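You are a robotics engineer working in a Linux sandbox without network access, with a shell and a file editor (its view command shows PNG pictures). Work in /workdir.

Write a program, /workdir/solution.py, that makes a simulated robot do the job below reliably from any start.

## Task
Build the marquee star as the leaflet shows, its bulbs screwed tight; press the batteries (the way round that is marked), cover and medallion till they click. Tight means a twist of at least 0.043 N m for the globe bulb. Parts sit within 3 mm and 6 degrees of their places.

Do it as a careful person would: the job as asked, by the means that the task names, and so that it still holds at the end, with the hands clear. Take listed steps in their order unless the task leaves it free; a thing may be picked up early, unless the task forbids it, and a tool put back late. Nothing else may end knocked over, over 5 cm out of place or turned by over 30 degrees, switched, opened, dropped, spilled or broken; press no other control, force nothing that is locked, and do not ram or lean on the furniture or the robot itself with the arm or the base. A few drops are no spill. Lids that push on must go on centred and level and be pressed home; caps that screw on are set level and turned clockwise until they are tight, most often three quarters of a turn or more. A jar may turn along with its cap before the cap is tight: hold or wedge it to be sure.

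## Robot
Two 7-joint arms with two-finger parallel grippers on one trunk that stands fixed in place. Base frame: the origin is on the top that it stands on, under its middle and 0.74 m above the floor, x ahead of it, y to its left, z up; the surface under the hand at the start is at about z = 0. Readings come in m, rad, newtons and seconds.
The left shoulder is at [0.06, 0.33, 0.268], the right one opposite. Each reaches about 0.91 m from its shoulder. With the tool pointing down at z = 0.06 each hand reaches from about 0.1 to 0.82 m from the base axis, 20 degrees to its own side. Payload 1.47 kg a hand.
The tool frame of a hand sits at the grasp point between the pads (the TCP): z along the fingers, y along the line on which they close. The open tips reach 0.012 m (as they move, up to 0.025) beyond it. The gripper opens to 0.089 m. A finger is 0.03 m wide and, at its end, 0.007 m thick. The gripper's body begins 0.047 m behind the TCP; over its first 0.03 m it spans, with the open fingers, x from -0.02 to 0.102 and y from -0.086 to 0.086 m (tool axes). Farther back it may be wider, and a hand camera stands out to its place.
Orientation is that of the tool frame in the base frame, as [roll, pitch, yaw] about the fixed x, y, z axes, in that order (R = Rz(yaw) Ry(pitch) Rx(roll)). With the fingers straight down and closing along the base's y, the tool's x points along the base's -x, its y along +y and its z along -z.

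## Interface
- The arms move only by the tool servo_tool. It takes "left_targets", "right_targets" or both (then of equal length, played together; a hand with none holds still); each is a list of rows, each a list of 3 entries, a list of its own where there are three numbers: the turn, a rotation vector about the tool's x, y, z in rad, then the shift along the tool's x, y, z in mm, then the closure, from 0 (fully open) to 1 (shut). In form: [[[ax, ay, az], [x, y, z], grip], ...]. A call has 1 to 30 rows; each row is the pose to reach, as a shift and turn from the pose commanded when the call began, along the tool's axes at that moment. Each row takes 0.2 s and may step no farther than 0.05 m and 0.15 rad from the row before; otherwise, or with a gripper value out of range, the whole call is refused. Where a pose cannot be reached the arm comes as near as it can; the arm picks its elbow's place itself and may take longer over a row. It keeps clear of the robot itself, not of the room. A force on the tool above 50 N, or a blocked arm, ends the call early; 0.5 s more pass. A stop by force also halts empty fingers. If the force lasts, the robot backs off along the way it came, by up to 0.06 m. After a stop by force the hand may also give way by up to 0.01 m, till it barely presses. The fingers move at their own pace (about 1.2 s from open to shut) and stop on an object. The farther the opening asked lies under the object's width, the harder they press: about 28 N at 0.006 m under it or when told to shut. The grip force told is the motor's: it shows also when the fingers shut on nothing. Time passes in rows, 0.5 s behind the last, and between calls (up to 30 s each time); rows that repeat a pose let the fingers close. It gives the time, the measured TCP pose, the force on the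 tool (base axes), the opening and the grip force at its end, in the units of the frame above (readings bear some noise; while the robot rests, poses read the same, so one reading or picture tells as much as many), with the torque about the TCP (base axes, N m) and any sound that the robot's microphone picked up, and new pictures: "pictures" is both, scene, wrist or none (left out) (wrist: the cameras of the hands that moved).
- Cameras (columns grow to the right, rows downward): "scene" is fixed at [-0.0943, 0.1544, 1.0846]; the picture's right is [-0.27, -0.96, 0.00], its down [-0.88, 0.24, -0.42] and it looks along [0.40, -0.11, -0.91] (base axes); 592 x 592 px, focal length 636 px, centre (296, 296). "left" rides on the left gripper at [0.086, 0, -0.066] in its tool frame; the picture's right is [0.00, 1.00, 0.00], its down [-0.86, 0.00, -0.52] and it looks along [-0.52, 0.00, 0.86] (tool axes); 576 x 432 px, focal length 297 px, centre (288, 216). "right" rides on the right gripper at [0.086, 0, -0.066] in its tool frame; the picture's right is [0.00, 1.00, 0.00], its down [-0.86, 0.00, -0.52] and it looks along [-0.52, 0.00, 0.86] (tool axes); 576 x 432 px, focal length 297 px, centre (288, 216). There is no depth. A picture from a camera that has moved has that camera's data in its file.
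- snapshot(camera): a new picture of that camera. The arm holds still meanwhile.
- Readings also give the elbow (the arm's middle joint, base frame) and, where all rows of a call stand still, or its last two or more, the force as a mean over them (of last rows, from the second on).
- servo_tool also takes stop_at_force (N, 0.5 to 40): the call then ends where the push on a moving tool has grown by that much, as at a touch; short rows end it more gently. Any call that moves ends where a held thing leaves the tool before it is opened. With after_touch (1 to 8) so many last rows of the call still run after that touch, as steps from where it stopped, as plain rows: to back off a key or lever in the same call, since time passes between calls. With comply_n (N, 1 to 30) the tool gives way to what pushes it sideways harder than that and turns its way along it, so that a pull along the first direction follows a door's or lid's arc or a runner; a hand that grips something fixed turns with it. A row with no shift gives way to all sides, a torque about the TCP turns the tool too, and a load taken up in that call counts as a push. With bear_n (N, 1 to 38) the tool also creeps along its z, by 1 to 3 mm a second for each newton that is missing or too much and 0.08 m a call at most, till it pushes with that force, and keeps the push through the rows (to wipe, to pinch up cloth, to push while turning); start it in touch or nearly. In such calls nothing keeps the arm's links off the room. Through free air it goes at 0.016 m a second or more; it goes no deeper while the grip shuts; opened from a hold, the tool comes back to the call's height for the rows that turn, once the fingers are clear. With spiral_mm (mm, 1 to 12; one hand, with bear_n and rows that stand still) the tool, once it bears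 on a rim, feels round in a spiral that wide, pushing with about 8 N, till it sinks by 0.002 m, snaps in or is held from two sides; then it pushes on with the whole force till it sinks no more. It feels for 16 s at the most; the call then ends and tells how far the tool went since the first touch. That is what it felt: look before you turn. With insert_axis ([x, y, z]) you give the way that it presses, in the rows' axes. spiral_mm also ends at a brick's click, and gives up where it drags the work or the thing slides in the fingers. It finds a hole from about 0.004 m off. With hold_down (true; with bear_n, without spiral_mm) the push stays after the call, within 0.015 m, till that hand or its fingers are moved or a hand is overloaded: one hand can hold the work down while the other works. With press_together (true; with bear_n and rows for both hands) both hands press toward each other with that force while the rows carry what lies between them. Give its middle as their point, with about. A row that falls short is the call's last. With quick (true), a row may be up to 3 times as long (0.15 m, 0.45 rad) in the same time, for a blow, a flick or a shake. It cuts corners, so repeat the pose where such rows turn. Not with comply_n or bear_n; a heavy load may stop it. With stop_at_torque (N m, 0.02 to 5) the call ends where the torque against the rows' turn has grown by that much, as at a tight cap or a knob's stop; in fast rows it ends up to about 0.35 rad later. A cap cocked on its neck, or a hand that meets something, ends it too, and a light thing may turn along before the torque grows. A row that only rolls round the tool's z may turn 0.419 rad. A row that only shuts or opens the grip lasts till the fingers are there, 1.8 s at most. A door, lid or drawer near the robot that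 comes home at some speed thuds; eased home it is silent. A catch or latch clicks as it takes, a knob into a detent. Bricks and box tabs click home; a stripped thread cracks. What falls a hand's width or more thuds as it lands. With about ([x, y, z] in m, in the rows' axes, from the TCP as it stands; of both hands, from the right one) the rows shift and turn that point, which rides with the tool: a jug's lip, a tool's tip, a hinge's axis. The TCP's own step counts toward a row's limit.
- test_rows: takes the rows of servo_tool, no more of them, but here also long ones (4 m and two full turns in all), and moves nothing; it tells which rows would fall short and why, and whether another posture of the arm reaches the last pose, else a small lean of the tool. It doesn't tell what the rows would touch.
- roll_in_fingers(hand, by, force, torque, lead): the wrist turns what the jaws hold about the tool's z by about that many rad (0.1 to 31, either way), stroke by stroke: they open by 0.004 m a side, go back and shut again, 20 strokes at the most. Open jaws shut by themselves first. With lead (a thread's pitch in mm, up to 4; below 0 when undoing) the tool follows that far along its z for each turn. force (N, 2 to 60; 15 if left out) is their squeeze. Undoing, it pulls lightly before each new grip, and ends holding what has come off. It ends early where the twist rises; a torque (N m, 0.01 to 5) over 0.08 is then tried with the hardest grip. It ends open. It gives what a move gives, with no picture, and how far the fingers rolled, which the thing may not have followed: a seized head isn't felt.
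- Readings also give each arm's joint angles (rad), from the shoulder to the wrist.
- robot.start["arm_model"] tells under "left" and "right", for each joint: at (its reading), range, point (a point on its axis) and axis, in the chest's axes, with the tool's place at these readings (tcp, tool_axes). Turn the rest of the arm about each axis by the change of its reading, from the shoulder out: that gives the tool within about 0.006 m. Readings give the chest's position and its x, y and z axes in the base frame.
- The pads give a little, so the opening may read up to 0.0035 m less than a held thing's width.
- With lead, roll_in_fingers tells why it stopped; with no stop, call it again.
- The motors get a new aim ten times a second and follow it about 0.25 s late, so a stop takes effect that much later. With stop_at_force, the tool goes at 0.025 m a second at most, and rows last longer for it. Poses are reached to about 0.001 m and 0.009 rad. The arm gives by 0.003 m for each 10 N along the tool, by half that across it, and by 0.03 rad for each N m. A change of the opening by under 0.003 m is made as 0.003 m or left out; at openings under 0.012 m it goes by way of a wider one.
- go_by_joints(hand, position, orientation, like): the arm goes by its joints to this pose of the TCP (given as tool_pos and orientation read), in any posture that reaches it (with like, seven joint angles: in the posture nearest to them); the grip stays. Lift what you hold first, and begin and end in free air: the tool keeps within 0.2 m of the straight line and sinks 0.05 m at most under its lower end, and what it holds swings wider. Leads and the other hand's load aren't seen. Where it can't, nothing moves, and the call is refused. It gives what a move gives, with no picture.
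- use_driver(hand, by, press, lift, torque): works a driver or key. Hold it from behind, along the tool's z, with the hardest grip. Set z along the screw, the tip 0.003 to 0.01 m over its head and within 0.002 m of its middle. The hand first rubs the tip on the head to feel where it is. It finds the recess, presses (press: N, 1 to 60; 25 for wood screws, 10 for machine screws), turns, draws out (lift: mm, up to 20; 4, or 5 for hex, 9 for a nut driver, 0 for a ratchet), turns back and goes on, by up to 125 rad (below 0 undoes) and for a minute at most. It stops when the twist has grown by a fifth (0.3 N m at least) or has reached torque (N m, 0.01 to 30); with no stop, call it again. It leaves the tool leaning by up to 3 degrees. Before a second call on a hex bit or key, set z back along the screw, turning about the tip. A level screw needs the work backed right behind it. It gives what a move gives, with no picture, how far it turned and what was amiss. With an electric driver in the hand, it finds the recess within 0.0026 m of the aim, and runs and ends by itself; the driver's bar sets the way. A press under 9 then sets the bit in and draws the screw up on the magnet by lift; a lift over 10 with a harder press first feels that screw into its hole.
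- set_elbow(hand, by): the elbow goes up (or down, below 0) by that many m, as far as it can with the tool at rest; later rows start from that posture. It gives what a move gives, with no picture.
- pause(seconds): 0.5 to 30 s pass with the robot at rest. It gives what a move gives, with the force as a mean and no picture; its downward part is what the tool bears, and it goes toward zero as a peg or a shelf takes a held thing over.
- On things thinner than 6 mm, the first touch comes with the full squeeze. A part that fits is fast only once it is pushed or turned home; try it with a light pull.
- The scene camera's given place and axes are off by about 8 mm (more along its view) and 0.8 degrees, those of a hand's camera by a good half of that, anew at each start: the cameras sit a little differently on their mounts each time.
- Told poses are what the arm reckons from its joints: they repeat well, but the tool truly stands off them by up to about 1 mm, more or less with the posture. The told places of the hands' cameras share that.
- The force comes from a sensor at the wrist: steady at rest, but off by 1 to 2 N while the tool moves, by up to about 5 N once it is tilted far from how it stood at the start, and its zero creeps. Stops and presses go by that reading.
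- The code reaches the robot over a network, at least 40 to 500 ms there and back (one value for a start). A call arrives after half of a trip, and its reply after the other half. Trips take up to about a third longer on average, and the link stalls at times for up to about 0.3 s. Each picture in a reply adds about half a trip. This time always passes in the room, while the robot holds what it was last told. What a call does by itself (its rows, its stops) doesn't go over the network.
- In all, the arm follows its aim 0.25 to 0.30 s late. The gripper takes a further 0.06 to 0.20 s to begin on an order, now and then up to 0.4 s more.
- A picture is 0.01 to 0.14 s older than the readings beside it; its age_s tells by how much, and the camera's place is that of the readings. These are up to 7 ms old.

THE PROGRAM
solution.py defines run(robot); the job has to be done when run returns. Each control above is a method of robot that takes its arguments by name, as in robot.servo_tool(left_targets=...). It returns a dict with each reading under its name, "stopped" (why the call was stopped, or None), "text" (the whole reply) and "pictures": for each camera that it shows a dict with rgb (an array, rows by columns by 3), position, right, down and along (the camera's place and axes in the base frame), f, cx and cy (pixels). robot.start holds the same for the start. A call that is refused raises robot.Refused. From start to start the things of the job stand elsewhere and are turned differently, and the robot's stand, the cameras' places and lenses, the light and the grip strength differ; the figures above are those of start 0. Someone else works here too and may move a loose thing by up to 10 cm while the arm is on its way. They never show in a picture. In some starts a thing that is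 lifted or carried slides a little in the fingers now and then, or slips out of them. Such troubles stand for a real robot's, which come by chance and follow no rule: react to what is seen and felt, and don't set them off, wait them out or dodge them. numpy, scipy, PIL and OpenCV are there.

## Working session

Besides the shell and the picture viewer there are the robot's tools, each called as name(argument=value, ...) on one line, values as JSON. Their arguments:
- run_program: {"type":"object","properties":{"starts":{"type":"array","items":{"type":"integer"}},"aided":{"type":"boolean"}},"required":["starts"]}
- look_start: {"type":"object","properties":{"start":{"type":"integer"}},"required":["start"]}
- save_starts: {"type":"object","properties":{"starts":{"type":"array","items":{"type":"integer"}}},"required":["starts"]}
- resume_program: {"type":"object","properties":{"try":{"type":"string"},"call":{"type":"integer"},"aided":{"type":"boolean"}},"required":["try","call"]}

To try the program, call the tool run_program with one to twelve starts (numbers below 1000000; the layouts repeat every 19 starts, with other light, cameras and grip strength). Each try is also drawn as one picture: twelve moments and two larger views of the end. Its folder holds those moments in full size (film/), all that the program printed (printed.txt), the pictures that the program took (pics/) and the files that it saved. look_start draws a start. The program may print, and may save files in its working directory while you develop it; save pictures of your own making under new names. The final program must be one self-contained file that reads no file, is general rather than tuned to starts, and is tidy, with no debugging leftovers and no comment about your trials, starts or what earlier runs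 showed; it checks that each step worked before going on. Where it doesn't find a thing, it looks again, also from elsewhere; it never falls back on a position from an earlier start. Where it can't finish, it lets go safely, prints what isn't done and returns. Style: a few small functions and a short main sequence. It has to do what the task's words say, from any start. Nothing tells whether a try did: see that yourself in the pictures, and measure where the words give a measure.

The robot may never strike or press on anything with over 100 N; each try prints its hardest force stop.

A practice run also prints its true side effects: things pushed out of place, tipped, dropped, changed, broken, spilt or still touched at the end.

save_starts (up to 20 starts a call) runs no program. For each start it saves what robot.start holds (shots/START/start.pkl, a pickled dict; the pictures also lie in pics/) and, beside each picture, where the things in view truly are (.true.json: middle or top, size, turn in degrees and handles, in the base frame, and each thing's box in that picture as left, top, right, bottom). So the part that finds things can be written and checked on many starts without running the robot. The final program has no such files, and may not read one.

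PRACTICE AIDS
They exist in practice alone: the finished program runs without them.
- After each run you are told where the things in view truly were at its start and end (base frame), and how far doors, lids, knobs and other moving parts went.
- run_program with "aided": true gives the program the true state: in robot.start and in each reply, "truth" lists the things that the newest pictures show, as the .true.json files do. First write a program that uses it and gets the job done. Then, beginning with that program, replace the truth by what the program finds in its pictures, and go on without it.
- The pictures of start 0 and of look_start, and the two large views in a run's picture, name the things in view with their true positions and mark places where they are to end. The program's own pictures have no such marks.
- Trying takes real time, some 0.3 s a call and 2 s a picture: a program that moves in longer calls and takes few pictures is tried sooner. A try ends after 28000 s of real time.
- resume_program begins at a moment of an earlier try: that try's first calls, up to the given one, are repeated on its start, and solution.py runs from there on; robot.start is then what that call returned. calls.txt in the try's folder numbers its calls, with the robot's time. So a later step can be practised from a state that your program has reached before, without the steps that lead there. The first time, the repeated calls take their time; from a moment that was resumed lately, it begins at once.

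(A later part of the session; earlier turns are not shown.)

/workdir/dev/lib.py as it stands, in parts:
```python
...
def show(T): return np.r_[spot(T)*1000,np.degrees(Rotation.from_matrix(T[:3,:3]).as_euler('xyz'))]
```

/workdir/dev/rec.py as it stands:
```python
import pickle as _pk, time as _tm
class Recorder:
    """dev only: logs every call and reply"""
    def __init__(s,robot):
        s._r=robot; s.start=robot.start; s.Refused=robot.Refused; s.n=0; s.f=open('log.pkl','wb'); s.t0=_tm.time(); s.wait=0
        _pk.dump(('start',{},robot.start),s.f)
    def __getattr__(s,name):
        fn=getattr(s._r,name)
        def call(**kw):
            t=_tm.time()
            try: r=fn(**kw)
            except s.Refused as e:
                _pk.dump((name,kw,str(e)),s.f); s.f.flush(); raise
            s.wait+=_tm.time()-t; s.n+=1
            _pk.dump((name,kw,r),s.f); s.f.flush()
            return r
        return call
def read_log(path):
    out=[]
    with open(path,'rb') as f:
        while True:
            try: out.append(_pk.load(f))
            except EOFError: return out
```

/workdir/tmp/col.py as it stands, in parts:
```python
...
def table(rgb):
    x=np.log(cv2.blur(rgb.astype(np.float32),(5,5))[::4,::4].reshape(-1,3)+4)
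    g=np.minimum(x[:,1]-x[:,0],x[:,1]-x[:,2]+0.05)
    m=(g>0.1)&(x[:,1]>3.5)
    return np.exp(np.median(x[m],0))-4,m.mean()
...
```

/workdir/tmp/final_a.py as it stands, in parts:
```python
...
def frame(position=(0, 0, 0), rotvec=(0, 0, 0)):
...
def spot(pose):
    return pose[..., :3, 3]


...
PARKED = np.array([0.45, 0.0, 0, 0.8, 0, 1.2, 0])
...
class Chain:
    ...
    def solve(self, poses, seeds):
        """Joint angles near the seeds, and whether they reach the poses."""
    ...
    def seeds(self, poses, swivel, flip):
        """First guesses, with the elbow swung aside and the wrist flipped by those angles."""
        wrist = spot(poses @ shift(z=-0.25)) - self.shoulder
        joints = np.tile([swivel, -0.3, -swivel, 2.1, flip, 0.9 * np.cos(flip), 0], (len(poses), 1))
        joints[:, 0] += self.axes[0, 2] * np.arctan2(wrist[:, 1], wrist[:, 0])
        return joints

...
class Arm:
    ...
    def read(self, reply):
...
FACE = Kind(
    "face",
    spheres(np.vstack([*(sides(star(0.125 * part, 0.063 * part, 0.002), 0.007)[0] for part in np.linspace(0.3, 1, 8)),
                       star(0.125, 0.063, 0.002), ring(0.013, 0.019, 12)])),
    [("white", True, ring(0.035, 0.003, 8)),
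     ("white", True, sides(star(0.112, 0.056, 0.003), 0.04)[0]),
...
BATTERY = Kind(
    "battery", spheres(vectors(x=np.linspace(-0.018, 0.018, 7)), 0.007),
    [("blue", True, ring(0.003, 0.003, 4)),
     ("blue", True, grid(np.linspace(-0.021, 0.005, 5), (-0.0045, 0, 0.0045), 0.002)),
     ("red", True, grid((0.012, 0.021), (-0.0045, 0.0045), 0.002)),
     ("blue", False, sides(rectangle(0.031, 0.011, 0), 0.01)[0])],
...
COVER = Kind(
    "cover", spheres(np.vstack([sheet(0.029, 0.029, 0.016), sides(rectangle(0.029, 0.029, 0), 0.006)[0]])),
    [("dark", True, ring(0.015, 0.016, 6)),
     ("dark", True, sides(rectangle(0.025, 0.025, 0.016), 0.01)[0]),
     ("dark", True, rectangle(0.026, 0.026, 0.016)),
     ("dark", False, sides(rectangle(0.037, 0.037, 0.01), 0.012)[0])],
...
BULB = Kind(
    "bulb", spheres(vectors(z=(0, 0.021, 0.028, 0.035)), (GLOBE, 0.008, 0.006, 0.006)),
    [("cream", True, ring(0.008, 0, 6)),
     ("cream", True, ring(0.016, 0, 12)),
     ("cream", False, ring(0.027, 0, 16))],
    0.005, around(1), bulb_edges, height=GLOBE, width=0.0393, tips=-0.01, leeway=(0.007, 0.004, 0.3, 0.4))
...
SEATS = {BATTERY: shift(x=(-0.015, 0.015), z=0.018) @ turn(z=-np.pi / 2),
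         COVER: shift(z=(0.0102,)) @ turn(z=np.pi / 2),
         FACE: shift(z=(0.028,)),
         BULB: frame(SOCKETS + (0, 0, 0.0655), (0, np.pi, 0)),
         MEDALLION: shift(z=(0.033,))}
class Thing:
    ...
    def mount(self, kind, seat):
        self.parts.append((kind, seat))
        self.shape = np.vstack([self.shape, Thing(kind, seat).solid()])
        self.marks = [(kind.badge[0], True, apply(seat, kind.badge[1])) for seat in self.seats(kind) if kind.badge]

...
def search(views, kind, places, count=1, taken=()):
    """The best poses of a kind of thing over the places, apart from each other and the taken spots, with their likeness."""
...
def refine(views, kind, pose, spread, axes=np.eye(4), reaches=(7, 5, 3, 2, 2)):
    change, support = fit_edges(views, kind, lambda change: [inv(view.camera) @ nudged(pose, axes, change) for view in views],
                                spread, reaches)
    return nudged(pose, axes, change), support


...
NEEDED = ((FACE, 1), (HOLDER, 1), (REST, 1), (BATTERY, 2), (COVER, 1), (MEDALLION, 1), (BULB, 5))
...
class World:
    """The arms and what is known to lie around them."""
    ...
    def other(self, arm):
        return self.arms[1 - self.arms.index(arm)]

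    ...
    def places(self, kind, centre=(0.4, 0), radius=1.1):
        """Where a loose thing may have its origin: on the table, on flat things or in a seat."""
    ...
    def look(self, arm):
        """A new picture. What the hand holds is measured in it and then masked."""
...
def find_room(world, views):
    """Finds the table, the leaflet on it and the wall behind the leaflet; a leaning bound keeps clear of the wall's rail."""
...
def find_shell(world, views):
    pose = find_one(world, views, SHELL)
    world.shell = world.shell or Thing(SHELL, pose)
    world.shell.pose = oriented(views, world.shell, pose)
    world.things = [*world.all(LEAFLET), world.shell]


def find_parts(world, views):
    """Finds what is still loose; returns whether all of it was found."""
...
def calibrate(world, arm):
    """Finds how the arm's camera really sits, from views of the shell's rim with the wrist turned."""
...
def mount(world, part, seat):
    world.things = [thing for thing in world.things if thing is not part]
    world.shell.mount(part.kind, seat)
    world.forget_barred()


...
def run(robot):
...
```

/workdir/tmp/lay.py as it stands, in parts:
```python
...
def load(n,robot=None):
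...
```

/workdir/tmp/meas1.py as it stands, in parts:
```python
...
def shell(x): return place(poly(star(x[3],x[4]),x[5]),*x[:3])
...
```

```bash
cd /workdir && sed -n '725,960p' runs/022_start74/calls.txt | cut -c1-160; cat dev/hooks.py
```

```text
725 1072.2 s go_by_joints
726 1076.6 s go_by_joints
727 1077.5 s go_by_joints
728 1077.5 s test_rows
729 1077.6 s snapshot
730 1080.5 s go_by_joints
731 1085.0 s go_by_joints
732 1085.9 s go_by_joints
733 1085.9 s test_rows
734 1086.0 s snapshot
735 1090.0 s servo_tool
736 1093.4 s go_by_joints
737 1093.4 s test_rows
738 1093.5 s snapshot
739 1094.9 s go_by_joints
740 1094.9 s test_rows
741 1095.0 s snapshot
742 1096.3 s go_by_joints
743 1096.3 s test_rows
744 1096.3 s snapshot
745 1101.2 s go_by_joints
746 1101.2 s test_rows
747 1101.3 s snapshot
748 1104.1 s go_by_joints
749 1104.2 s test_rows
750 1104.2 s snapshot
751 1111.1 s go_by_joints
752 1111.2 s test_rows
753 1111.2 s snapshot
754 1113.3 s go_by_joints
755 1113.3 s test_rows
756 1113.4 s snapshot
757 1115.5 s go_by_joints
758 1118.7 s go_by_joints
759 1118.7 s test_rows
760 1118.7 s snapshot
761 1120.1 s go_by_joints
762 1120.2 s test_rows
763 1120.2 s snapshot
764 1121.6 s go_by_joints
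765 1121.7 s test_rows
766 1121.7 s snapshot
767 1126.6 s go_by_joints
768 1126.7 s test_rows
769 1126.7 s snapshot
770 1129.5 s go_by_joints
771 1129.6 s test_rows
772 1129.6 s snapshot
773 1136.5 s go_by_joints
774 1136.6 s test_rows
775 1136.6 s snapshot
776 1138.7 s go_by_joints
777 1138.8 s test_rows
778 1138.8 s snapshot
779 1156.5 s go_by_joints
780 1158.6 s go_by_joints
781 1160.7 s go_by_joints
782 1160.8 s test_rows
783 1160.8 s snapshot
784 1168.1 s go_by_joints
785 1168.1 s test_rows
786 1168.2 s snapshot
787 1170.3 s go_by_joints
788 1170.4 s test_rows
789 1171.4 s servo_tool
790 1174.1 s servo_tool
791 1174.2 s snapshot
792 1175.8 s servo_tool
793 1177.0 s servo_tool
794 1178.1 s servo_tool
795 1179.3 s go_by_joints
796 1183.2 s go_by_joints
797 1186.6 s go_by_joints
798 1187.5 s go_by_joints
799 1187.5 s test_rows
800 1190.3 s servo_tool
801 1192.5 s servo_tool
802 1193.7 s servo_tool
803 1194.8 s servo_tool
804 1203.4 s servo_tool
805 1206.1 s go_by_joints
806 1207.9 s go_by_joints
807 1210.3 s go_by_joints
808 1212.6 s go_by_joints
809 1212.7 s test_rows
810 1212.7 s snapshot
811 1215.2 s go_by_joints
812 1215.2 s test_rows
813 1216.0 s servo_tool
814 1218.4 s servo_tool
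815 1218.4 s snapshot
816 1220.0 s servo_tool
817 1221.2 s servo_tool
818 1222.5 s servo_tool
819 1224.3 s go_by_joints
820 1224.3 s test_rows
821 1227.3 s servo_tool
822 1230.5 s servo_tool
823 1231.5 s servo_tool
824 1232.7 s servo_tool
825 1240.8 s servo_tool
826 1242.3 s go_by_joints
827 1242.3 s test_rows
828 1242.3 s snapshot
829 1243.7 s go_by_joints
830 1243.8 s test_rows
831 1244.8 s servo_tool
832 1247.3 s servo_tool
833 1247.4 s snapshot
834 1249.6 s servo_tool
835 1250.7 s servo_tool
836 1251.9 s servo_tool
837 1253.0 s go_by_joints
838 1253.0 s test_rows
839 1256.0 s servo_tool
840 1259.2 s servo_tool
841 1260.2 s servo_tool
842 1261.4 s servo_tool
843 1265.0 s servo_tool
844 1265.9 s go_by_joints
845 1268.0 s go_by_joints
846 1270.9 s go_by_joints
847 1275.7 s go_by_joints
848 1275.8 s test_rows
849 1275.8 s snapshot
850 1278.0 s go_by_joints
851 1278.0 s test_rows
852 1278.1 s snapshot
853 1279.3 s go_by_joints
854 1279.3 s test_rows
855 1279.4 s snapshot
856 1284.2 s go_by_joints
857 1284.2 s test_rows
858 1284.3 s snapshot
859 1287.0 s go_by_joints
860 1287.1 s test_rows
861 1287.1 s snapshot
862 1294.0 s go_by_joints
863 1294.1 s test_rows
864 1294.1 s snapshot
865 1296.1 s go_by_joints
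866 1296.1 s test_rows
867 1296.2 s snapshot
868 1298.3 s go_by_joints
869 1301.6 s go_by_joints
870 1301.6 s test_rows
871 1301.7 s snapshot
872 1303.1 s go_by_joints
873 1303.1 s test_rows
874 1303.2 s snapshot
875 1304.5 s go_by_joints
876 1304.5 s test_rows
877 1304.5 s snapshot
878 1309.5 s go_by_joints
879 1309.6 s test_rows
880 1309.6 s snapshot
881 1312.4 s go_by_joints
882 1312.5 s test_rows
883 1312.5 s snapshot
884 1319.4 s go_by_joints
885 1319.5 s test_rows
886 1319.5 s snapshot
887 1321.6 s go_by_joints
888 1321.7 s test_rows
889 1321.7 s snapshot
890 1335.0 s servo_tool
891 1338.1 s go_by_joints
892 1340.4 s go_by_joints
893 1340.5 s test_rows
894 1340.5 s snapshot
895 1341.8 s go_by_joints
896 1341.9 s test_rows
897 1342.7 s servo_tool
898 1345.0 s servo_tool
899 1345.1 s snapshot
900 1346.7 s servo_tool
901 1347.8 s servo_tool
902 1349.0 s servo_tool
903 1350.8 s go_by_joints
904 1350.9 s test_rows
905 1353.9 s servo_tool
906 1357.0 s servo_tool
907 1358.0 s servo_tool
908 1359.3 s servo_tool
909 1366.7 s servo_tool
910 1367.7 s go_by_joints
911 1367.7 s test_rows
912 1367.8 s snapshot
913 1369.4 s go_by_joints
914 1369.4 s test_rows
915 1370.2 s servo_tool
916 1372.6 s servo_tool
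917 1372.6 s snapshot
918 1374.2 s servo_tool
919 1375.4 s servo_tool
920 1376.6 s servo_tool
921 1377.7 s go_by_joints
922 1377.8 s test_rows
923 1380.6 s servo_tool
924 1383.7 s servo_tool
925 1384.7 s servo_tool
926 1385.9 s servo_tool
927 1393.9 s servo_tool
928 1394.9 s go_by_joints
929 1394.9 s test_rows
930 1395.0 s snapshot
931 1396.3 s go_by_joints
932 1396.4 s test_rows
933 1397.3 s servo_tool
934 1399.7 s servo_tool
935 1399.7 s snapshot
936 1401.3 s servo_tool
937 1402.5 s servo_tool
938 1403.7 s servo_tool
939 1404.8 s go_by_joints
940 1404.8 s test_rows
941 1407.8 s servo_tool
942 1410.4 s servo_tool
943 1411.4 s servo_tool
944 1412.6 s servo_tool
945 1421.5 s servo_tool
946 1422.4 s go_by_joints
947 1422.5 s test_rows
948 1422.5 s snapshot
949 1424.8 s go_by_joints
950 1424.8 s test_rows
951 1425.6 s servo_tool
952 1428.0 s servo_tool
953 1428.0 s snapshot
954 1430.1 s servo_tool
955 1431.3 s servo_tool
956 1432.5 s servo_tool
957 1434.3 s go_by_joints
958 1434.4 s test_rows
959 1437.3 s servo_tool
960 1440.0 s servo_tool
# dev only: logging
import os as _os, traceback as _tb
_src=open('/workdir/dev/lib.py').read()
exec(open('/workdir/dev/rec.py').read()); exec(_src[_src.index('np.set_print'):]); exec(open('/workdir/dev/replay.py').read())
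_log=open('dev.txt','w'); _S={'truth':[],'n':0,'t':0,'pic':0}
def say(*a): print('%3d %4.0f'%(_S['n'],_S['t']),*a,file=_log,flush=True)
_print=print
class Rec2(Recorder):
    def __getattr__(s,name):
        f=Recorder.__getattr__(s,name)
        def call(**kw):
            try: r=f(**kw)
            except s.Refused as e:
                x=''
                if name=='go_by_joints' and 'w' in _S:
                    w=_S['w']; a=w.arms[kw['hand']=='right']; q=np.linspace(a.joints,kw['like'],15); ob=w.obstacles(a); T=a.chain.forward(q)[0]; rb=ob[ob[:,4]>0]*(1,1,1,1,0); th=ob[ob[:,4]==0]; nb=np.array([[0,0,-1,1.]])
                    x='%s load %s room %.0f %.0f self %.0f %.0f q %s -> %s'%(a.name,bool(a.load),1e3*link_clearance(a,q,th,w.bounds).min(),1e3*hand_clearance(T,a.width,th,w.bounds).min(),1e3*link_clearance(a,q,rb,nb).min(),1e3*hand_clearance(T,a.width,rb,nb).min(),a.joints,np.array(kw['like']))
                say('REFUSED',name,x or str(e)[:300]); raise
            _S['n']=s.n; _S['t']=r.get('time',_S['t'])
            if name=='snapshot': _S['truth']=r.get('truth',[]); _S['pic']=s.n
            elif name=='test_rows':
                if 'short' in r['text']: say('SHORT',r['text'][:160])
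            else:
                h=kw.get('hand') or ('left' if 'left_targets' in kw else 'right'); heard=[l for l in r['text'].split('\n') if l.startswith('heard')]
                if r['stopped'] or heard or 'bear_n' in kw and (kw['bear_n']>3 or r[h+'_wrist_torque'][2]>0.07):
                    say('   ',h[0],{k:v for k,v in kw.items() if k.startswith(('stop','bear'))} or name,'z %.1f w %.1f'%(r[h+'_tool_pos'][2]*1000,r[h+'_gripper_width']*1000),'F',*r[h+'_wrist_force'],'Tz',r[h+'_wrist_torque'][2],'q7 %.2f'%r[h+'_joint angles'][6],(r['stopped'] or '').replace('stopped in ','')[:75],*heard)
            return r
        return call
def _wrap(name,after=None,before=None):
    f=globals()[name]
    def g(*a,**k):
        b=before(*a,**k) if before else None
        try: r=f(*a,**k)
        except Setback as e:
            if not getattr(e,'told',0): e.told=1; say('SETBACK in',name,':',e)
            raise
        if after: after(r,b,*a,**k)
        return r
    globals()[name]=g
_fe=fit_edges
def fit_edges(*a,**k):
    r=_fe(*a,**k); _S['sup']=r[1]; return r
def _pic(tag,view,kind,pose): cv2.imwrite('v%03d_%s.jpg'%(_S['pic'],tag),overlay(view,[(kind,pose)],2))
def _sup(view,kind,pose): return _fe([view],kind,lambda c:[inv(view.camera)@pose],[1],(2,))[1]
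def _rec(r,b,w,th,v):
    _pic(th.kind.name,v,th.kind,th.pose); say('  see',th.kind.name,r,'sup %.2f'%_sup(v,th.kind,th.pose),show(th.pose),'moved %.1f'%(1000*apart(b,th.pose)),'err',fmt(err(_S['truth'],th.kind,th.pose)))
_wrap('recognise',_rec,lambda w,th,v:th.pose)
def _mh(r,b,arm,v):
    k=arm.load.kind; _pic('held',v,k,arm.load.pose); d=nudge_of(b,arm.hold)
    say('  hold',k.name,'sup %.2f'%_sup(v,k,arm.load.pose),'change',d,'err',fmt(err(_S['truth'],k,arm.load.pose)))
def nudge_of(a,b): return np.r_[(spot(b)-spot(a))*1000,np.degrees(rotvec(b@inv(a)))]
_wrap('measure_hold',_mh,lambda arm,v:arm.hold)
_wrap('choose',lambda r,b,w,th,s,lim:say('choose','%.1f'%lim,th.kind.name,show(th.pose)[:3],r and (r[0].name,'tilt %.0f'%np.degrees(slant(r[1]))),'%.1fs'%(_tm.process_time()-b)),lambda *a:_tm.process_time())
_wrap('lower',lambda r,b,arm,pose:say('  lower: over seat %.1f'%(r*1000),'off',nudge_of(pose,arm.load.pose),'aim-pose',b),lambda arm,pose:nudge_of(arm.pose,arm.aim))
_wrap('feel_in',lambda r,b,arm:say('  feel_in sank %.1f'%(r*1000),[l[:150] for l in arm.reply['text'].split('\n') if not l.startswith(('time','left','right','chest'))]))
_wrap('find_room',None,lambda w,v:_S.update(w=w))
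_wrap('close_on',lambda r,b,w,arm,th,g:say('  gripped' if r else '  NO GRIP','w %.1f'%(arm.width*1000)))
_wrap('calibrate',lambda r,b,w,arm:say('calibrated',arm.name,'%.2f'%_S['sup'],show(w.shell.pose)))
_wrap('find_parts',lambda r,b,w,v:say('parts',r,'; '.join(t.kind.name+' '+' '.join('%.0f'%x for x in spot(t.pose)*1000) for t in w.things)))
_wrap('travel',lambda r,b,w,a,p,k:r or say('NO TRAVEL',a.name,show(k),len(a.barred)))
_wrap('mount',lambda r,b,w,p,s:say('MOUNTED',p.kind.name))
for _n in ('survey','clear_hands','shift_one','stand_bulb','inspect','put_away',*(f.__name__ for f in STEPS.values())):
    _wrap(_n,None,lambda *a,_n=_n:say('==',_n))
STEPS={k:globals()[f.__name__] for k,f in STEPS.items()}
_run=run
def run(robot):
    r=Rec2(robot)
    try: _run(r)
    except Exception: say('CRASH',_tb.format_exc()); _print('CRASH')
    say('END real %.0f cpu %.0f'%(_tm.time()-r.t0,_tm.process_time()))
ATTEMPTS=3
```

```bash
cd /workdir && ls runs/022_start74/pics | wc -l; ls runs/022_start74/pics | grep png | tr '\n' ' ' | cut -c1-3000; echo; cat runs/022_start74/pics/$(ls runs/022_start74/pics | grep json | sed -n 8p); echo; grep snapshot runs/022_start74/calls.txt | awk '{printf "%s:%s ", $1,$2}' | cut -c1-4500; cat dev/replay.py; ls -lt tmp | head -20
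```

```text
554
000_left.png 000_right.png 000_scene.png 007_left.png 010_left.png 013_left.png 017_left.png 021_right.png 025_right.png 028_right.png 032_right.png 036_right.png 039_right.png 043_right.png 046_right.png 054_left.png 057_left.png 061_left.png 064_left.png 073_right.png 079_right.png 086_right.png 089_right.png 099_right.png 1005_right.png 1010_right.png 1023_right.png 1029_right.png 1031_right.png 1036_right.png 1052_left.png 1055_left.png 1058_left.png 1061_left.png 1064_left.png 1067_left.png 1070_left.png 1074_right.png 1077_right.png 1080_right.png 1083_right.png 1086_right.png 1090_right.png 1093_right.png 1098_right.png 1103_right.png 1116_right.png 1119_right.png 1124_right.png 1137_right.png 113_left.png 1143_right.png 1156_right.png 1161_right.png 1174_right.png 1179_right.png 1181_right.png 1189_left.png 1194_left.png 119_left.png 1208_left.png 1211_left.png 1214_left.png 1217_left.png 1220_left.png 1223_left.png 1226_left.png 1230_right.png 1233_right.png 1236_right.png 1239_right.png 1242_right.png 1245_right.png 1248_right.png 1252_right.png 1257_right.png 126_left.png 1271_right.png 1276_right.png 1289_right.png 1294_right.png 129_left.png 1307_right.png 1312_right.png 1325_right.png 1331_right.png 1347_left.png 1350_left.png 1353_left.png 1356_left.png 1359_left.png 1362_left.png 1365_left.png 1369_right.png 1372_right.png 1375_right.png 1378_right.png 1381_right.png 1384_right.png 1387_right.png 138_left.png 1392_right.png 1397_right.png 1411_right.png 1416_right.png 1429_right.png 1434_right.png 1447_right.png 1452_right.png 1465_right.png 1471_right.png 1487_left.png 1490_left.png 1493_left.png 1496_left.png 1499_left.png 149_left.png 1502_left.png 1505_left.png 1509_right.png 1512_right.png 1515_right.png 1518_right.png 1521_right.png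 1524_right.png 1527_right.png 1532_right.png 1537_right.png 153_left.png 1551_right.png 1556_right.png 1569_right.png 156_left.png 1574_right.png 1587_right.png 1592_right.png 159_left.png 1605_right.png 1610_right.png 1626_left.png 1630_left.png 1633_left.png 1636_left.png 1639_left.png 163_left.png 1642_left.png 1645_left.png 1649_right.png 1652_right.png 1655_right.png 1658_right.png 1661_right.png 1664_right.png 1667_right.png 166_left.png 1671_right.png 1676_right.png 1689_right.png 1694_right.png 169_left.png 1707_right.png 1713_right.png 1715_right.png 1720_right.png 1733_right.png 1738_right.png 173_left.png 1751_right.png 1756_right.png 178_left.png 182_left.png 185_left.png 188_left.png 191_left.png 195_left.png 198_left.png 202_right.png 205_right.png 208_right.png 212_right.png 215_right.png 218_right.png 221_right.png 228_left.png 232_left.png 237_left.png 244_left.png 247_left.png 256_left.png 264_left.png 270_left.png 276_left.png 279_left.png 292_right.png 297_right.png 304_right.png 307_right.png 316_right.png 321_right.png 327_right.png 330_right.png 399_left.png 405_left.png 411_left.png 414_left.png 427_right.png 432_right.png 438_right.png 441_right.png 512_left.png 517_left.

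{"position": [0.5405, -0.1497, 0.5012], "right": [0.9996, -0.0289, -0.0008], "down": [-0.0286, -0.991, 0.1312], "along": [-0.0046, -0.1311, -0.9914], "f": 297.0, "cx": 288.0, "cy": 216.0, "age_s": 0.064}
6:6.7 9:8.1 12:10.2 15:15.9 19:19.9 22:21.4 25:23.6 28:29.3 31:35.9 34:38.9 37:41.8 40:44.7 46:57.2 49:60.0 52:62.8 55:65.7 62:95.8 67:100.4 73:106.2 76:109.8 84:118.7 96:137.8 101:143.1 107:151.9 110:155.7 118:164.3 128:178.9 131:180.4 134:183.6 137:187.1 140:192.1 143:194.3 146:199.3 149:202.5 154:211.8 157:213.3 160:214.8 163:219.7 166:222.5 169:229.5 172:231.6 176:235.8 179:237.3 182:239.4 185:245.1 188:248.0 191:255.0 194:257.8 200:291.7 204:296.4 209:301.1 215:308.9 218:312.7 226:322.2 234:333.9 239:338.7 245:345.8 248:349.4 260:368.2 265:373.5 271:382.8 274:386.6 282:398.2 287:402.7 293:411.3 296:416.6 361:517.8 366:523.5 372:532.7 375:536.7 387:554.4 392:558.8 398:564.9 401:568.5 469:677.2 474:682.8 480:691.0 483:694.9 494:711.3 499:715.9 505:724.4 508:728.3 572:830.8 577:836.5 585:849.2 586:850.8 589:854.1 592:858.3 595:862.0 609:882.0 614:886.7 620:897.2 623:900.9 683:994.8 687:1004.7 707:1034.4 713:1044.4 719:1054.1 724:1068.8 729:1077.6 734:1086.0 738:1093.5 741:1095.0 744:1096.3 747:1101.3 750:1104.2 753:1111.2 756:1113.4 760:1118.7 763:1120.2 766:1121.7 769:1126.7 772:1129.6 775:1136.6 778:1138.8 783:1160.8 786:1168.2 791:1174.2 810:1212.7 815:1218.4 828:1242.3 833:1247.4 849:1275.8 852:1278.1 855:1279.4 858:1284.3 861:1287.1 864:1294.1 867:1296.2 871:1301.7 874:1303.2 877:1304.5 880:1309.6 883:1312.5 886:1319.5 889:1321.7 894:1340.5 899:1345.1 912:1367.8 917:1372.6 930:1395.0 935:1399.7 948:1422.5 953:1428.0 966:1452.0 971:1456.5 973:1457.9 978:1462.8 994:1487.2 997:1488.7 1000:1490.2 1003:1495.1 1006:1498.0 1009:1505.0 1012:1507.0 1016:1512.7 1019:1514.2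 1022:1516.3 1025:1522.0 1028:1524.8 1031:1531.8 1034:1533.9 1039:1551.8 1044:1557.1 1057:1580.0 1060:1582.5 1065:1587.0 1078:1611.1 1083:1616.7 1096:1640.3 1101:1645.5 1114:1666.5 1119:1671.5 1121:1672.9 1129:1683.9 1134:1688.9 1147:1710.1 1150:1711.6 1153:1713.7 1156:1719.4 1159:1722.3 1162:1729.3 1165:1731.4 1169:1737.1 1172:1738.6 1175:1739.9 1178:1744.8 1181:1747.7 1184:1754.7 1187:1756.8 1191:1774.4 1196:1779.4 1209:1800.2 1214:1805.5 1227:1826.1 1232:1831.3 1245:1853.9 1250:1858.9 1263:1881.3 1268:1886.4 1284:1911.5 1287:1913.0 1290:1914.3 1293:1919.2 1296:1922.1 1299:1929.1 1302:1931.1 1306:1937.3 1309:1938.8 1312:1940.3 1315:1945.2 1318:1948.0 1321:1955.1 1324:1957.3 1329:1976.7 1334:1981.2 1347:2004.1 1352:2008.8 1365:2031.1 1370:2036.7 1383:2060.0 1388:2065.4 1401:2088.4 1406:2093.4 1422:2117.5 1425:2119.0 1428:2120.3 1431:2126.0 1434:2128.9 1437:2135.9 1440:2138.0 1444:2143.7 1447:2145.2 1450:2146.5 1453:2151.4 1456:2154.2 1459:2161.2 1462:2163.3 1467:2182.6 1472:2187.8 1485:2207.7 1490:2213.1 1503:2234.5 1508:2239.8 1521:2261.2 1526:2266.2 1539:2287.0 1544:2292.0 1560:2316.7 1563:2318.1 1566:2320.3 1569:2326.0 1572:2328.8 1575:2335.8 1578:2338.0 1582:2344.5 1585:2345.9 1588:2348.1 1591:2353.8 1594:2356.6 1597:2363.6 1600:2365.8 1604:2382.5 1609:2387.7 1622:2409.8 1627:2415.0 1640:2436.4 1645:2441.6 1647:2443.0 1652:2448.2 1665:2470.4 1670:2475.4 1683:2496.6 1688:2501.7 
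NAMES={'shell':'star shell','face':'star face','holder':'bulb holder','battery rest':'battery rest','battery':'battery','cover':'battery cover','medallion':'medallion','bulb':'globe bulb','leaflet':'leaflet'}
MID={'shell':(0.0129,0,0.021),'bulb':(0,0,0.01),'holder':(0,0,.0095),'cover':(0,0,.008),'medallion':(0,0,.0125),'leaflet':(.092,0,.133),'battery rest':(0,0,.004),'face':(0,0,.0095)}
def err(truth,kind,pose):
    """(xy error mm, z error mm, yaw error deg) against the nearest true thing"""
    c=[t for t in truth if t['name']==NAMES[kind.name]]
    if not c: return (np.nan,)*3
    poses=pose@FIFTHS@shift(x=0.012) if kind is FACE else pose[None]
    P=spot(poses@frame(MID.get(kind.name,(0,0,0))))
    D=cdist(P[:,:2],np.array([t['centre'][:2] for t in c])); i,j=np.unravel_index(D.argmin(),D.shape); t=c[j]
    h=np.degrees(heading(pose))
    wrap=lambda a,m:(a+m/2)%m-m/2
    if kind is BULB: y=wrap(np.degrees(np.arctan2(pose[1,2],pose[0,2]))-t['yaw']-180,360) if t['tilt']>10 else 0; return 1000*D[i,j],1000*(P[i,2]-t['centre'][2]),y,np.degrees(slant(pose))-t['tilt']
    y={'shell':wrap(h-t['yaw']-90,360),'face':wrap(h-t['yaw']-90,72),'holder':wrap(h-t['yaw'],360),'cover':wrap(h-t['yaw'],180),'medallion':0,'leaflet':wrap(h-t['yaw']-90,360),'battery rest':wrap(h-t['yaw'],180)}.get(kind.name,wrap(h-t['yaw'],360))
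    return 1000*D[i,j],1000*(P[i,2]-t['centre'][2]),y
def fmt(e): return '/'.join('%.0f'%x for x in e)
class Replay:
    class Refused(Exception): pass
    def __init__(s,run):
        L=read_log(run+'/log.pkl'); s.start=L[0][2]; s.shots=[]; T={}; state=s.start
        for name,kw,rep in L:
            if isinstance(rep,str): continue
            for t in rep.get('truth',[]): T[(t['name'],tuple(t['centre']))]=t
            if 'left_tool_pos' in rep: state=rep
            if name=='snapshot': s.shots.append((state,kw['camera'],rep))
        s.truth=list(T.values()); s.k=0
    def snapshot(s,camera):
        state,cam,rep=s.shots[s.k]; s.k+=1; assert cam==camera,(cam,camera)
        for a in s.world.arms: a.read(state)
        return rep
total 818124
-rw-r--r-- 1 agent agent   1532368 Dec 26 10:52 m.png
-rw-r--r-- 1 agent agent     81041 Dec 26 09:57 final_a.py
-rw-r--r-- 1 agent agent       216 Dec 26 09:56 b.txt
-rw-r--r-- 1 agent agent       219 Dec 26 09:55 a.txt
-rw-r--r-- 1 agent agent       252 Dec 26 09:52 lf3.py
-rw-r--r-- 1 agent agent      5078 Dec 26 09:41 dry.py
-rw-r--r-- 1 agent agent       395 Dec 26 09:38 lf2.py
-rw-r--r-- 1 agent agent       797 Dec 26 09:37 lf1.py
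-rw-r--r-- 1 agent agent      7080 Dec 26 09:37 leaf.pkl
-rw-r--r-- 1 agent agent       849 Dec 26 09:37 lf0.py
-rw-r--r-- 1 agent agent    384352 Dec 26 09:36 bv19.pkl.ims
-rw-r--r-- 1 agent agent   1306504 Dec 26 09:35 bv21.pkl.ims
-rw-r--r-- 1 agent agent       944 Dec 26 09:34 bv1.py
-rw-r--r-- 1 agent agent 313854887 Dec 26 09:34 bv19.pkl
-rw-r--r-- 1 agent agent 188282373 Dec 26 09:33 bv21.pkl
-rw-r--r-- 1 agent agent       756 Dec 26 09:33 bv0.py
-rw-r--r-- 1 agent agent       969 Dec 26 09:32 cv3.py
-rw-r--r-- 1 agent agent  76973191 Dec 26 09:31 cv19.pkl
-rw-r--r-- 1 agent agent  43344135 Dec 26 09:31 cv21.pkl
```

```bash
cd /workdir && cat > tmp/hf.py <<'EOF'
# loader for hook-free runs
exec(open('/workdir/dev/lib.py').read())
import re,os
from PIL import Image
class HF:
    class Refused(Exception): pass
    def __init__(s,run):
        n=int(run.split('start')[-1].strip('/'))
        s.start=pickle.load(open('/workdir/shots/%d/start.pkl'%n,'rb'))
        fs=sorted((int(os.path.basename(f).split('_')[0]),f) for f in glob.glob(run+'/pics/*.png') if '/000_' not in f)
        calls=[(int(l.split()[0]),float(l.split()[1])) for l in open(run+'/calls.txt') if 'snapshot' in l]
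        assert len(fs)==len(calls),(len(fs),len(calls))
        s.shots=[(c,t,f,json.load(open(f[:-4]+'.json'))) for (c,t),(k,f) in zip(calls,fs)]; s.k=0
    def seek(s,call): s.k=[i for i,x in enumerate(s.shots) if x[0]>=call][0]
    def side(s): return 'right' if 'right' in s.shots[s.k][2] else 'left'
    def far(s): return s.k<len(s.shots) and abs(s.shots[s.k][3]['position'][2]-0.5)<0.02
    def snapshot(s,camera):
        c,t,f,j=s.shots[s.k]; s.k+=1; assert camera in f
        p=dict(j,rgb=np.array(Image.open(f).convert('RGB')))
        cam=frame(j['position'],Rotation.from_matrix(np.array([j['right'],j['down'],j['along']]).T).as_rotvec())
        a=s.world.arms[camera=='right']; 
        if not hasattr(s,'c'):
            s.c={}
            for b in s.world.arms:
                q=s.start['pictures'][b.name]; c0=frame(q['position'],Rotation.from_matrix(np.array([q['right'],q['down'],q['along']]).T).as_rotvec()); s.c[b.name]=inv(b.pose)@c0
        a.pose=cam@inv(s.c[camera]); s.world.other(a).joints=PARKED.copy()
        jn,ok=a.chain.solve(a.pose[None],a.chain.seeds(a.pose[None],0,0)); a.joints=jn[0]
        return {'pictures':{camera:p}}
travel=vantage=lambda *a,**k:None
def far_views(r,w,n=99):
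    o=[]
    while r.far() and len(o)<n: o.append(w.look(w.arms[r.side()=='right']))
    return o
def prep(run):
    r=HF(run); w=World(r); r.world=w
    views=far_views(r,w); find_room(w,views); find_shell(w,views)
    for a in reversed(w.arms): calibrate(w,a)
    return r,w,views
def parts(w): return '; '.join(t.kind.name+' '+' '.join('%.0f'%x for x in show(t.pose)[[0,1,2,5]]) for t in w.things)
EOF
cat > tmp/x1.py <<'EOF'
exec(open('/workdir/tmp/hf.py').read())
r,w,views=prep('runs/022_start74')
print(w.bounds)
for kind,n in NEEDED:
    if kind is COVER: 
        f=search(views,kind,w.places(kind),3); print([(show(p)[[0,1,2,5]],round(s,2),round(refine(views,kind,p,(.003,.003,.0007,.003,.003,.1),reaches=(12,8,5,3,2,2))[1],2)) for p,s in f])
print(find_parts(w,views),parts(w))
for k in (BATTERY,COVER,FACE):
    for s in SEATS[k]: w.shell.mount(k,s)
for s in SEATS[BULB][:4]: w.shell.mount(BULB,s)
w.shell.parts+= []
for call in (849,994,1147):
    r.seek(call); v=far_views(r,w); find_shell(w,v); print(len(v),find_parts(w,v),parts(w))
EOF
export OMP_NUM_THREADS=1 OPENBLAS_NUM_THREADS=1; time python tmp/x1.py; python - <<'EOF'
import json,glob
for f in glob.glob('/workdir/shots/74/pics/*scene*.true.json'):
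    for t in (lambda d: d if isinstance(d,list) else d.get('things',d))(json.load(open(f))): print(t['name'],t.get('centre'),t.get('yaw'),t.get('size'))
EOF
```

```text
[[ 0.   0.  -2.  -0. ]
 [-1.   0.   0.   0.4]
 [ 1.   0.   0.   0.8]
 [ 1.   0.  -0.1  0.7]]
[(array([ 264.3, -144.5,    0. ,   76.1]), np.float64(0.81), np.float64(0.65)), (array([618.8, 801.7,   0. ,   2.6]), np.float64(0.81), np.float64(0.16)), (array([584.8, 798.6,   0. ,  -1.1]), np.float64(0.78), np.float64(0.1)), (array([535.9, 800.3,   0. ,   0.4]), np.float64(0.75), np.float64(0.1)), (array([780.6,  31.3,   0. ,  23.3]), np.float64(0.73), np.float64(0.2))]
True leaflet 525 176 0 -0; shell 360 171 0 1; face 354 463 0 20; holder 383 -105 0 90; battery rest 232 -26 0 74; battery 210 -17 11 -110; battery 255 -34 11 77; cover 263 -145 0 76; medallion 348 -336 0 -0; bulb 538 -85 19 -143; bulb 197 134 20 85; bulb 85 -170 19 67; bulb 103 -62 19 -53; bulb 349 -244 19 -164
14 True leaflet 525 176 0 -0; shell 365 171 0 -5; holder 383 -105 0 90; battery rest 234 -26 0 74; medallion 348 -335 0 -0; bulb 121 59 21 -134
14 True leaflet 525 176 0 -0; shell 365 171 0 -5; holder 383 -104 0 90; battery rest 233 -26 0 74; medallion 348 -335 0 0; bulb 89 91 20 -87
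14 True leaflet 525 176 0 -0; shell 365 171 0 -5; holder 383 -104 0 90; battery rest 234 -26 0 74; medallion 348 -335 0 0; bulb 120 28 21 -134
star shell [0.373, 0.17, 0.021] -90.0 [0.257, 0.244, 0.042]
star face [0.357, 0.475, 0.01] 1.0 [0.238, 0.226, 0.019]
battery [0.209, -0.018, 0.011] -106.0 [0.05, 0.014, 0.014]
battery [0.254, -0.031, 0.011] 74.0 [0.05, 0.014, 0.014]
battery cover [0.262, -0.145, 0.008] -14.0 [0.058, 0.058, 0.016]
globe bulb [0.194, 0.128, 0.016] -113.0 [0.04, 0.04, 0.06]
globe bulb [0.097, -0.056, 0.016] 149.0 [0.04, 0.04, 0.06]
globe bulb [0.358, -0.242, 0.016] -6.0 [0.04, 0.04, 0.06]
globe bulb [0.081, -0.179, 0.016] -135.0 [0.04, 0.04, 0.06]
globe bulb [0.545, -0.08, 0.016] 14.0 [0.04, 0.04, 0.06]
medallion [0.348, -0.336, 0.013] 118.0 [0.042, 0.042, 0.025]
leaflet [0.623, 0.173, 0.133] -91.0 [0.42, 0.193, 0.265]
bulb holder [0.382, -0.105, 0.01] -90.0 [0.19, 0.11, 0.019]
battery rest [0.232, -0.025, 0.004] -106.0 [0.07, 0.08, 0.007]
real	0m53.382s
user	0m44.852s
sys	0m8.440s
```

View /workdir/runs/022_start74/film.png

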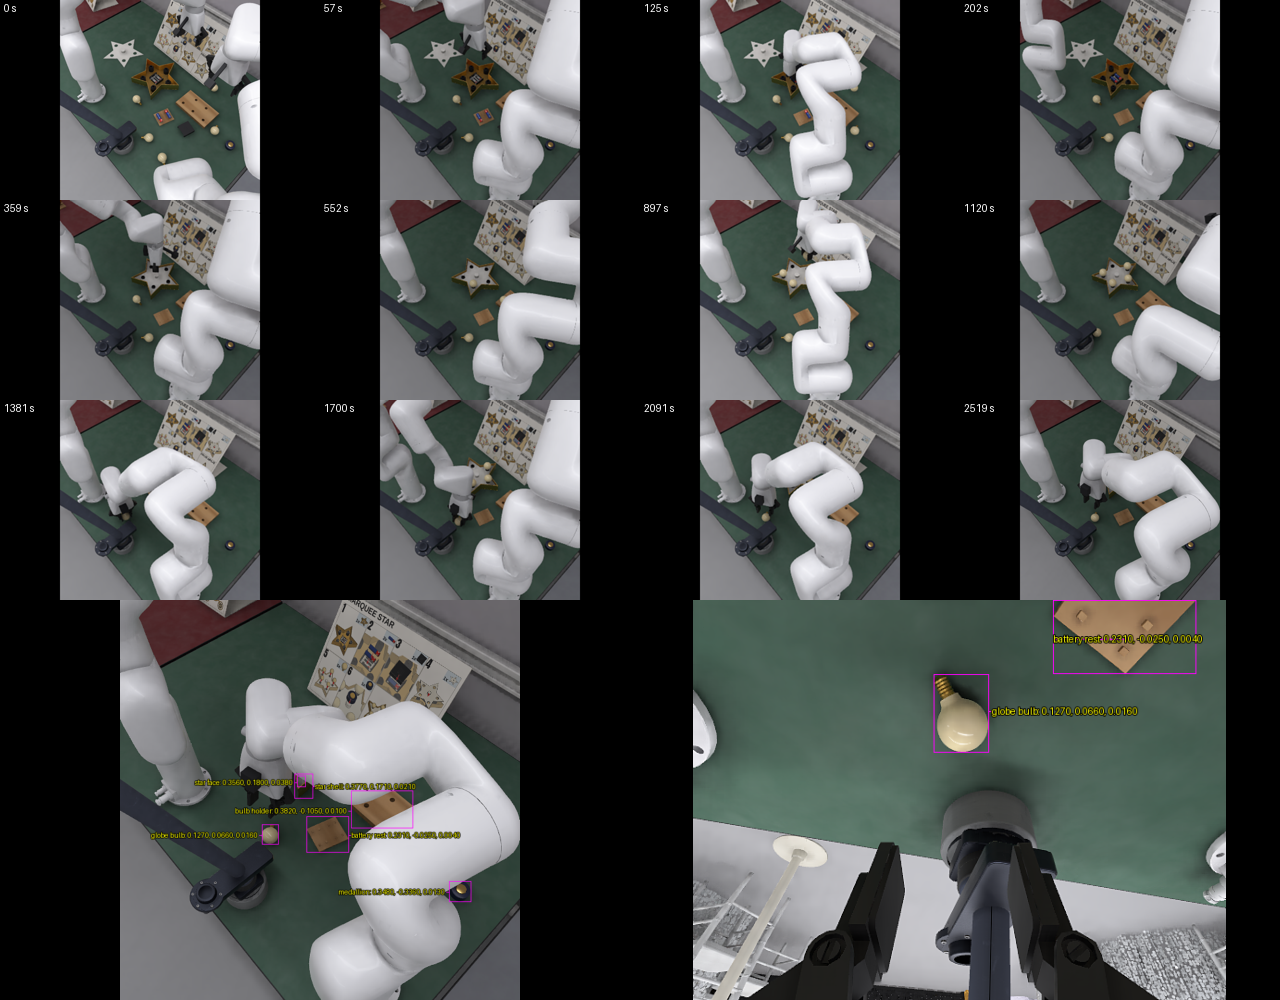

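```bash
cd /workdir && export OMP_NUM_THREADS=1 OPENBLAS_NUM_THREADS=1; cat > tmp/x2.py <<'EOF'
exec(open('/workdir/tmp/lay.py').read())
np.set_printoptions(precision=2)
from scipy.spatial import HalfspaceIntersection
for n in range(19):
    w=load(n); P=HalfspaceIntersection(w.table,np.array([.35,0.])).intersections
    b=w.bounds[1,:2] if w.bounds[1,0]>0 else w.bounds[2,:2]; s=np.array([-b[1],b[0]])
    th=np.array([spot(t.pose)[:2] for t in w.things])
    print(n,b,'back %.2f front %.2f left %.2f right %.2f'%((P@b).max(),(P@b).min(),(P@s).max(),(P@s).min()),'things',(th@s).max().round(2),(th@s).min().round(2),'inside',(-(th@w.table[:,:2].T+w.table[:,2]).max(1)).min().round(2))
EOF
python tmp/x2.py; ls runs | tr '\n' ' '; ls runs/*/log.pkl | wc -l
```

```text
0 [1. 0.] back 0.76 front -0.09 left 0.79 right -0.44 things 0.48 -0.36 inside 0.08
1 [1. 0.] back 0.76 front -0.09 left 0.47 right -0.75 things 0.13 -0.64 inside 0.11
2 [ 1. -0.] back 0.72 front -0.14 left 0.82 right -0.38 things 0.56 -0.28 inside 0.1
3 [ 0.01 -1.  ] back 0.46 front -0.38 left 1.04 right -0.14 things 0.82 0.03 inside 0.17
4 [1. 0.] back 0.71 front -0.13 left 0.73 right -0.49 things 0.44 -0.34 inside 0.15
5 [ 1. -0.] back 0.73 front -0.14 left 0.84 right -0.39 things 0.6 -0.31 inside 0.08
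6 [ 1. -0.] back 0.77 front -0.08 left 0.77 right -0.44 things 0.5 -0.28 inside 0.15
7 [1.   0.01] back 0.77 front -0.08 left 0.82 right -0.39 things 0.52 -0.27 inside 0.12
8 [ 1. -0.] back 0.76 front -0.08 left 0.77 right -0.43 things 0.5 -0.3 inside 0.13
9 [1. 0.] back 0.77 front -0.09 left 0.69 right -0.54 things 0.39 -0.36 inside 0.12
10 [ 1. -0.] back 0.77 front -0.09 left 0.78 right -0.44 things 0.49 -0.24 inside 0.17
11 [1. 0.] back 0.72 front -0.14 left 0.83 right -0.39 things 0.54 -0.26 inside 0.13
12 [ 1. -0.] back 0.77 front -0.09 left 0.79 right -0.45 things 0.5 -0.34 inside 0.11
13 [ 1. -0.] back 0.72 front -0.14 left 0.84 right -0.39 things 0.57 -0.25 inside 0.13
14 [ 1. -0.] back 0.76 front -0.09 left 0.78 right -0.44 things 0.52 -0.27 inside 0.13
15 [1.   0.01] back 0.72 front -0.14 left 0.83 right -0.39 things 0.53 -0.27 inside 0.13
16 [1. 0.] back 0.77 front -0.09 left 0.83 right -0.39 things 0.59 -0.23 inside 0.15
17 [ 1. -0.] back 0.77 front -0.09 left 0.78 right -0.43 things 0.47 -0.34 inside 0.09
18 [1.   0.01] back 0.77 front -0.10 left 0.73 right -0.51 things 0.46 -0.34 inside 0.16
002_start0 003_start3 004_start0 005_start0 006_start0 007_start0 008_start0 008_start1 008_start3 009_start0 009_start1 009_start12 009_start13 009_start2 009_start3 009_start4 009_start5 009_start6 009_start7 010_start0 011_start0 011_start2 011_start4 011_start6 012_start1 013_start0 013_start1 013_start2 013_start3 013_start4 013_start5 013_start6 013_start7 014_start10 014_start2 014_start8 014_start9 015_start0 015_start1 015_start11 015_start12 015_start13 015_start14 015_start15 015_start3 015_start4 015_start5 015_start6 015_start7 016_start16 016_start17 016_start18 016_start19 016_start20 016_start21 016_start23 016_start30 016_start31 016_start32 016_start33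 016_start34 017_start31 018_start31 019_start35 019_start36 019_start37 019_start38 019_start39 019_start41 019_start42 019_start43 019_start49 019_start50 019_start51 019_start53 020_start42 020_start43 020_start53 021_start56 021_start57 021_start58 021_start59 021_start60 021_start61 021_start62 021_start63 021_start64 021_start65 021_start68 021_start72 022_start66 022_start67 022_start69 022_start70 022_start71 022_start73 022_start74 022_start75 022_start79 022_start80 022_start84 022_start91 78
```

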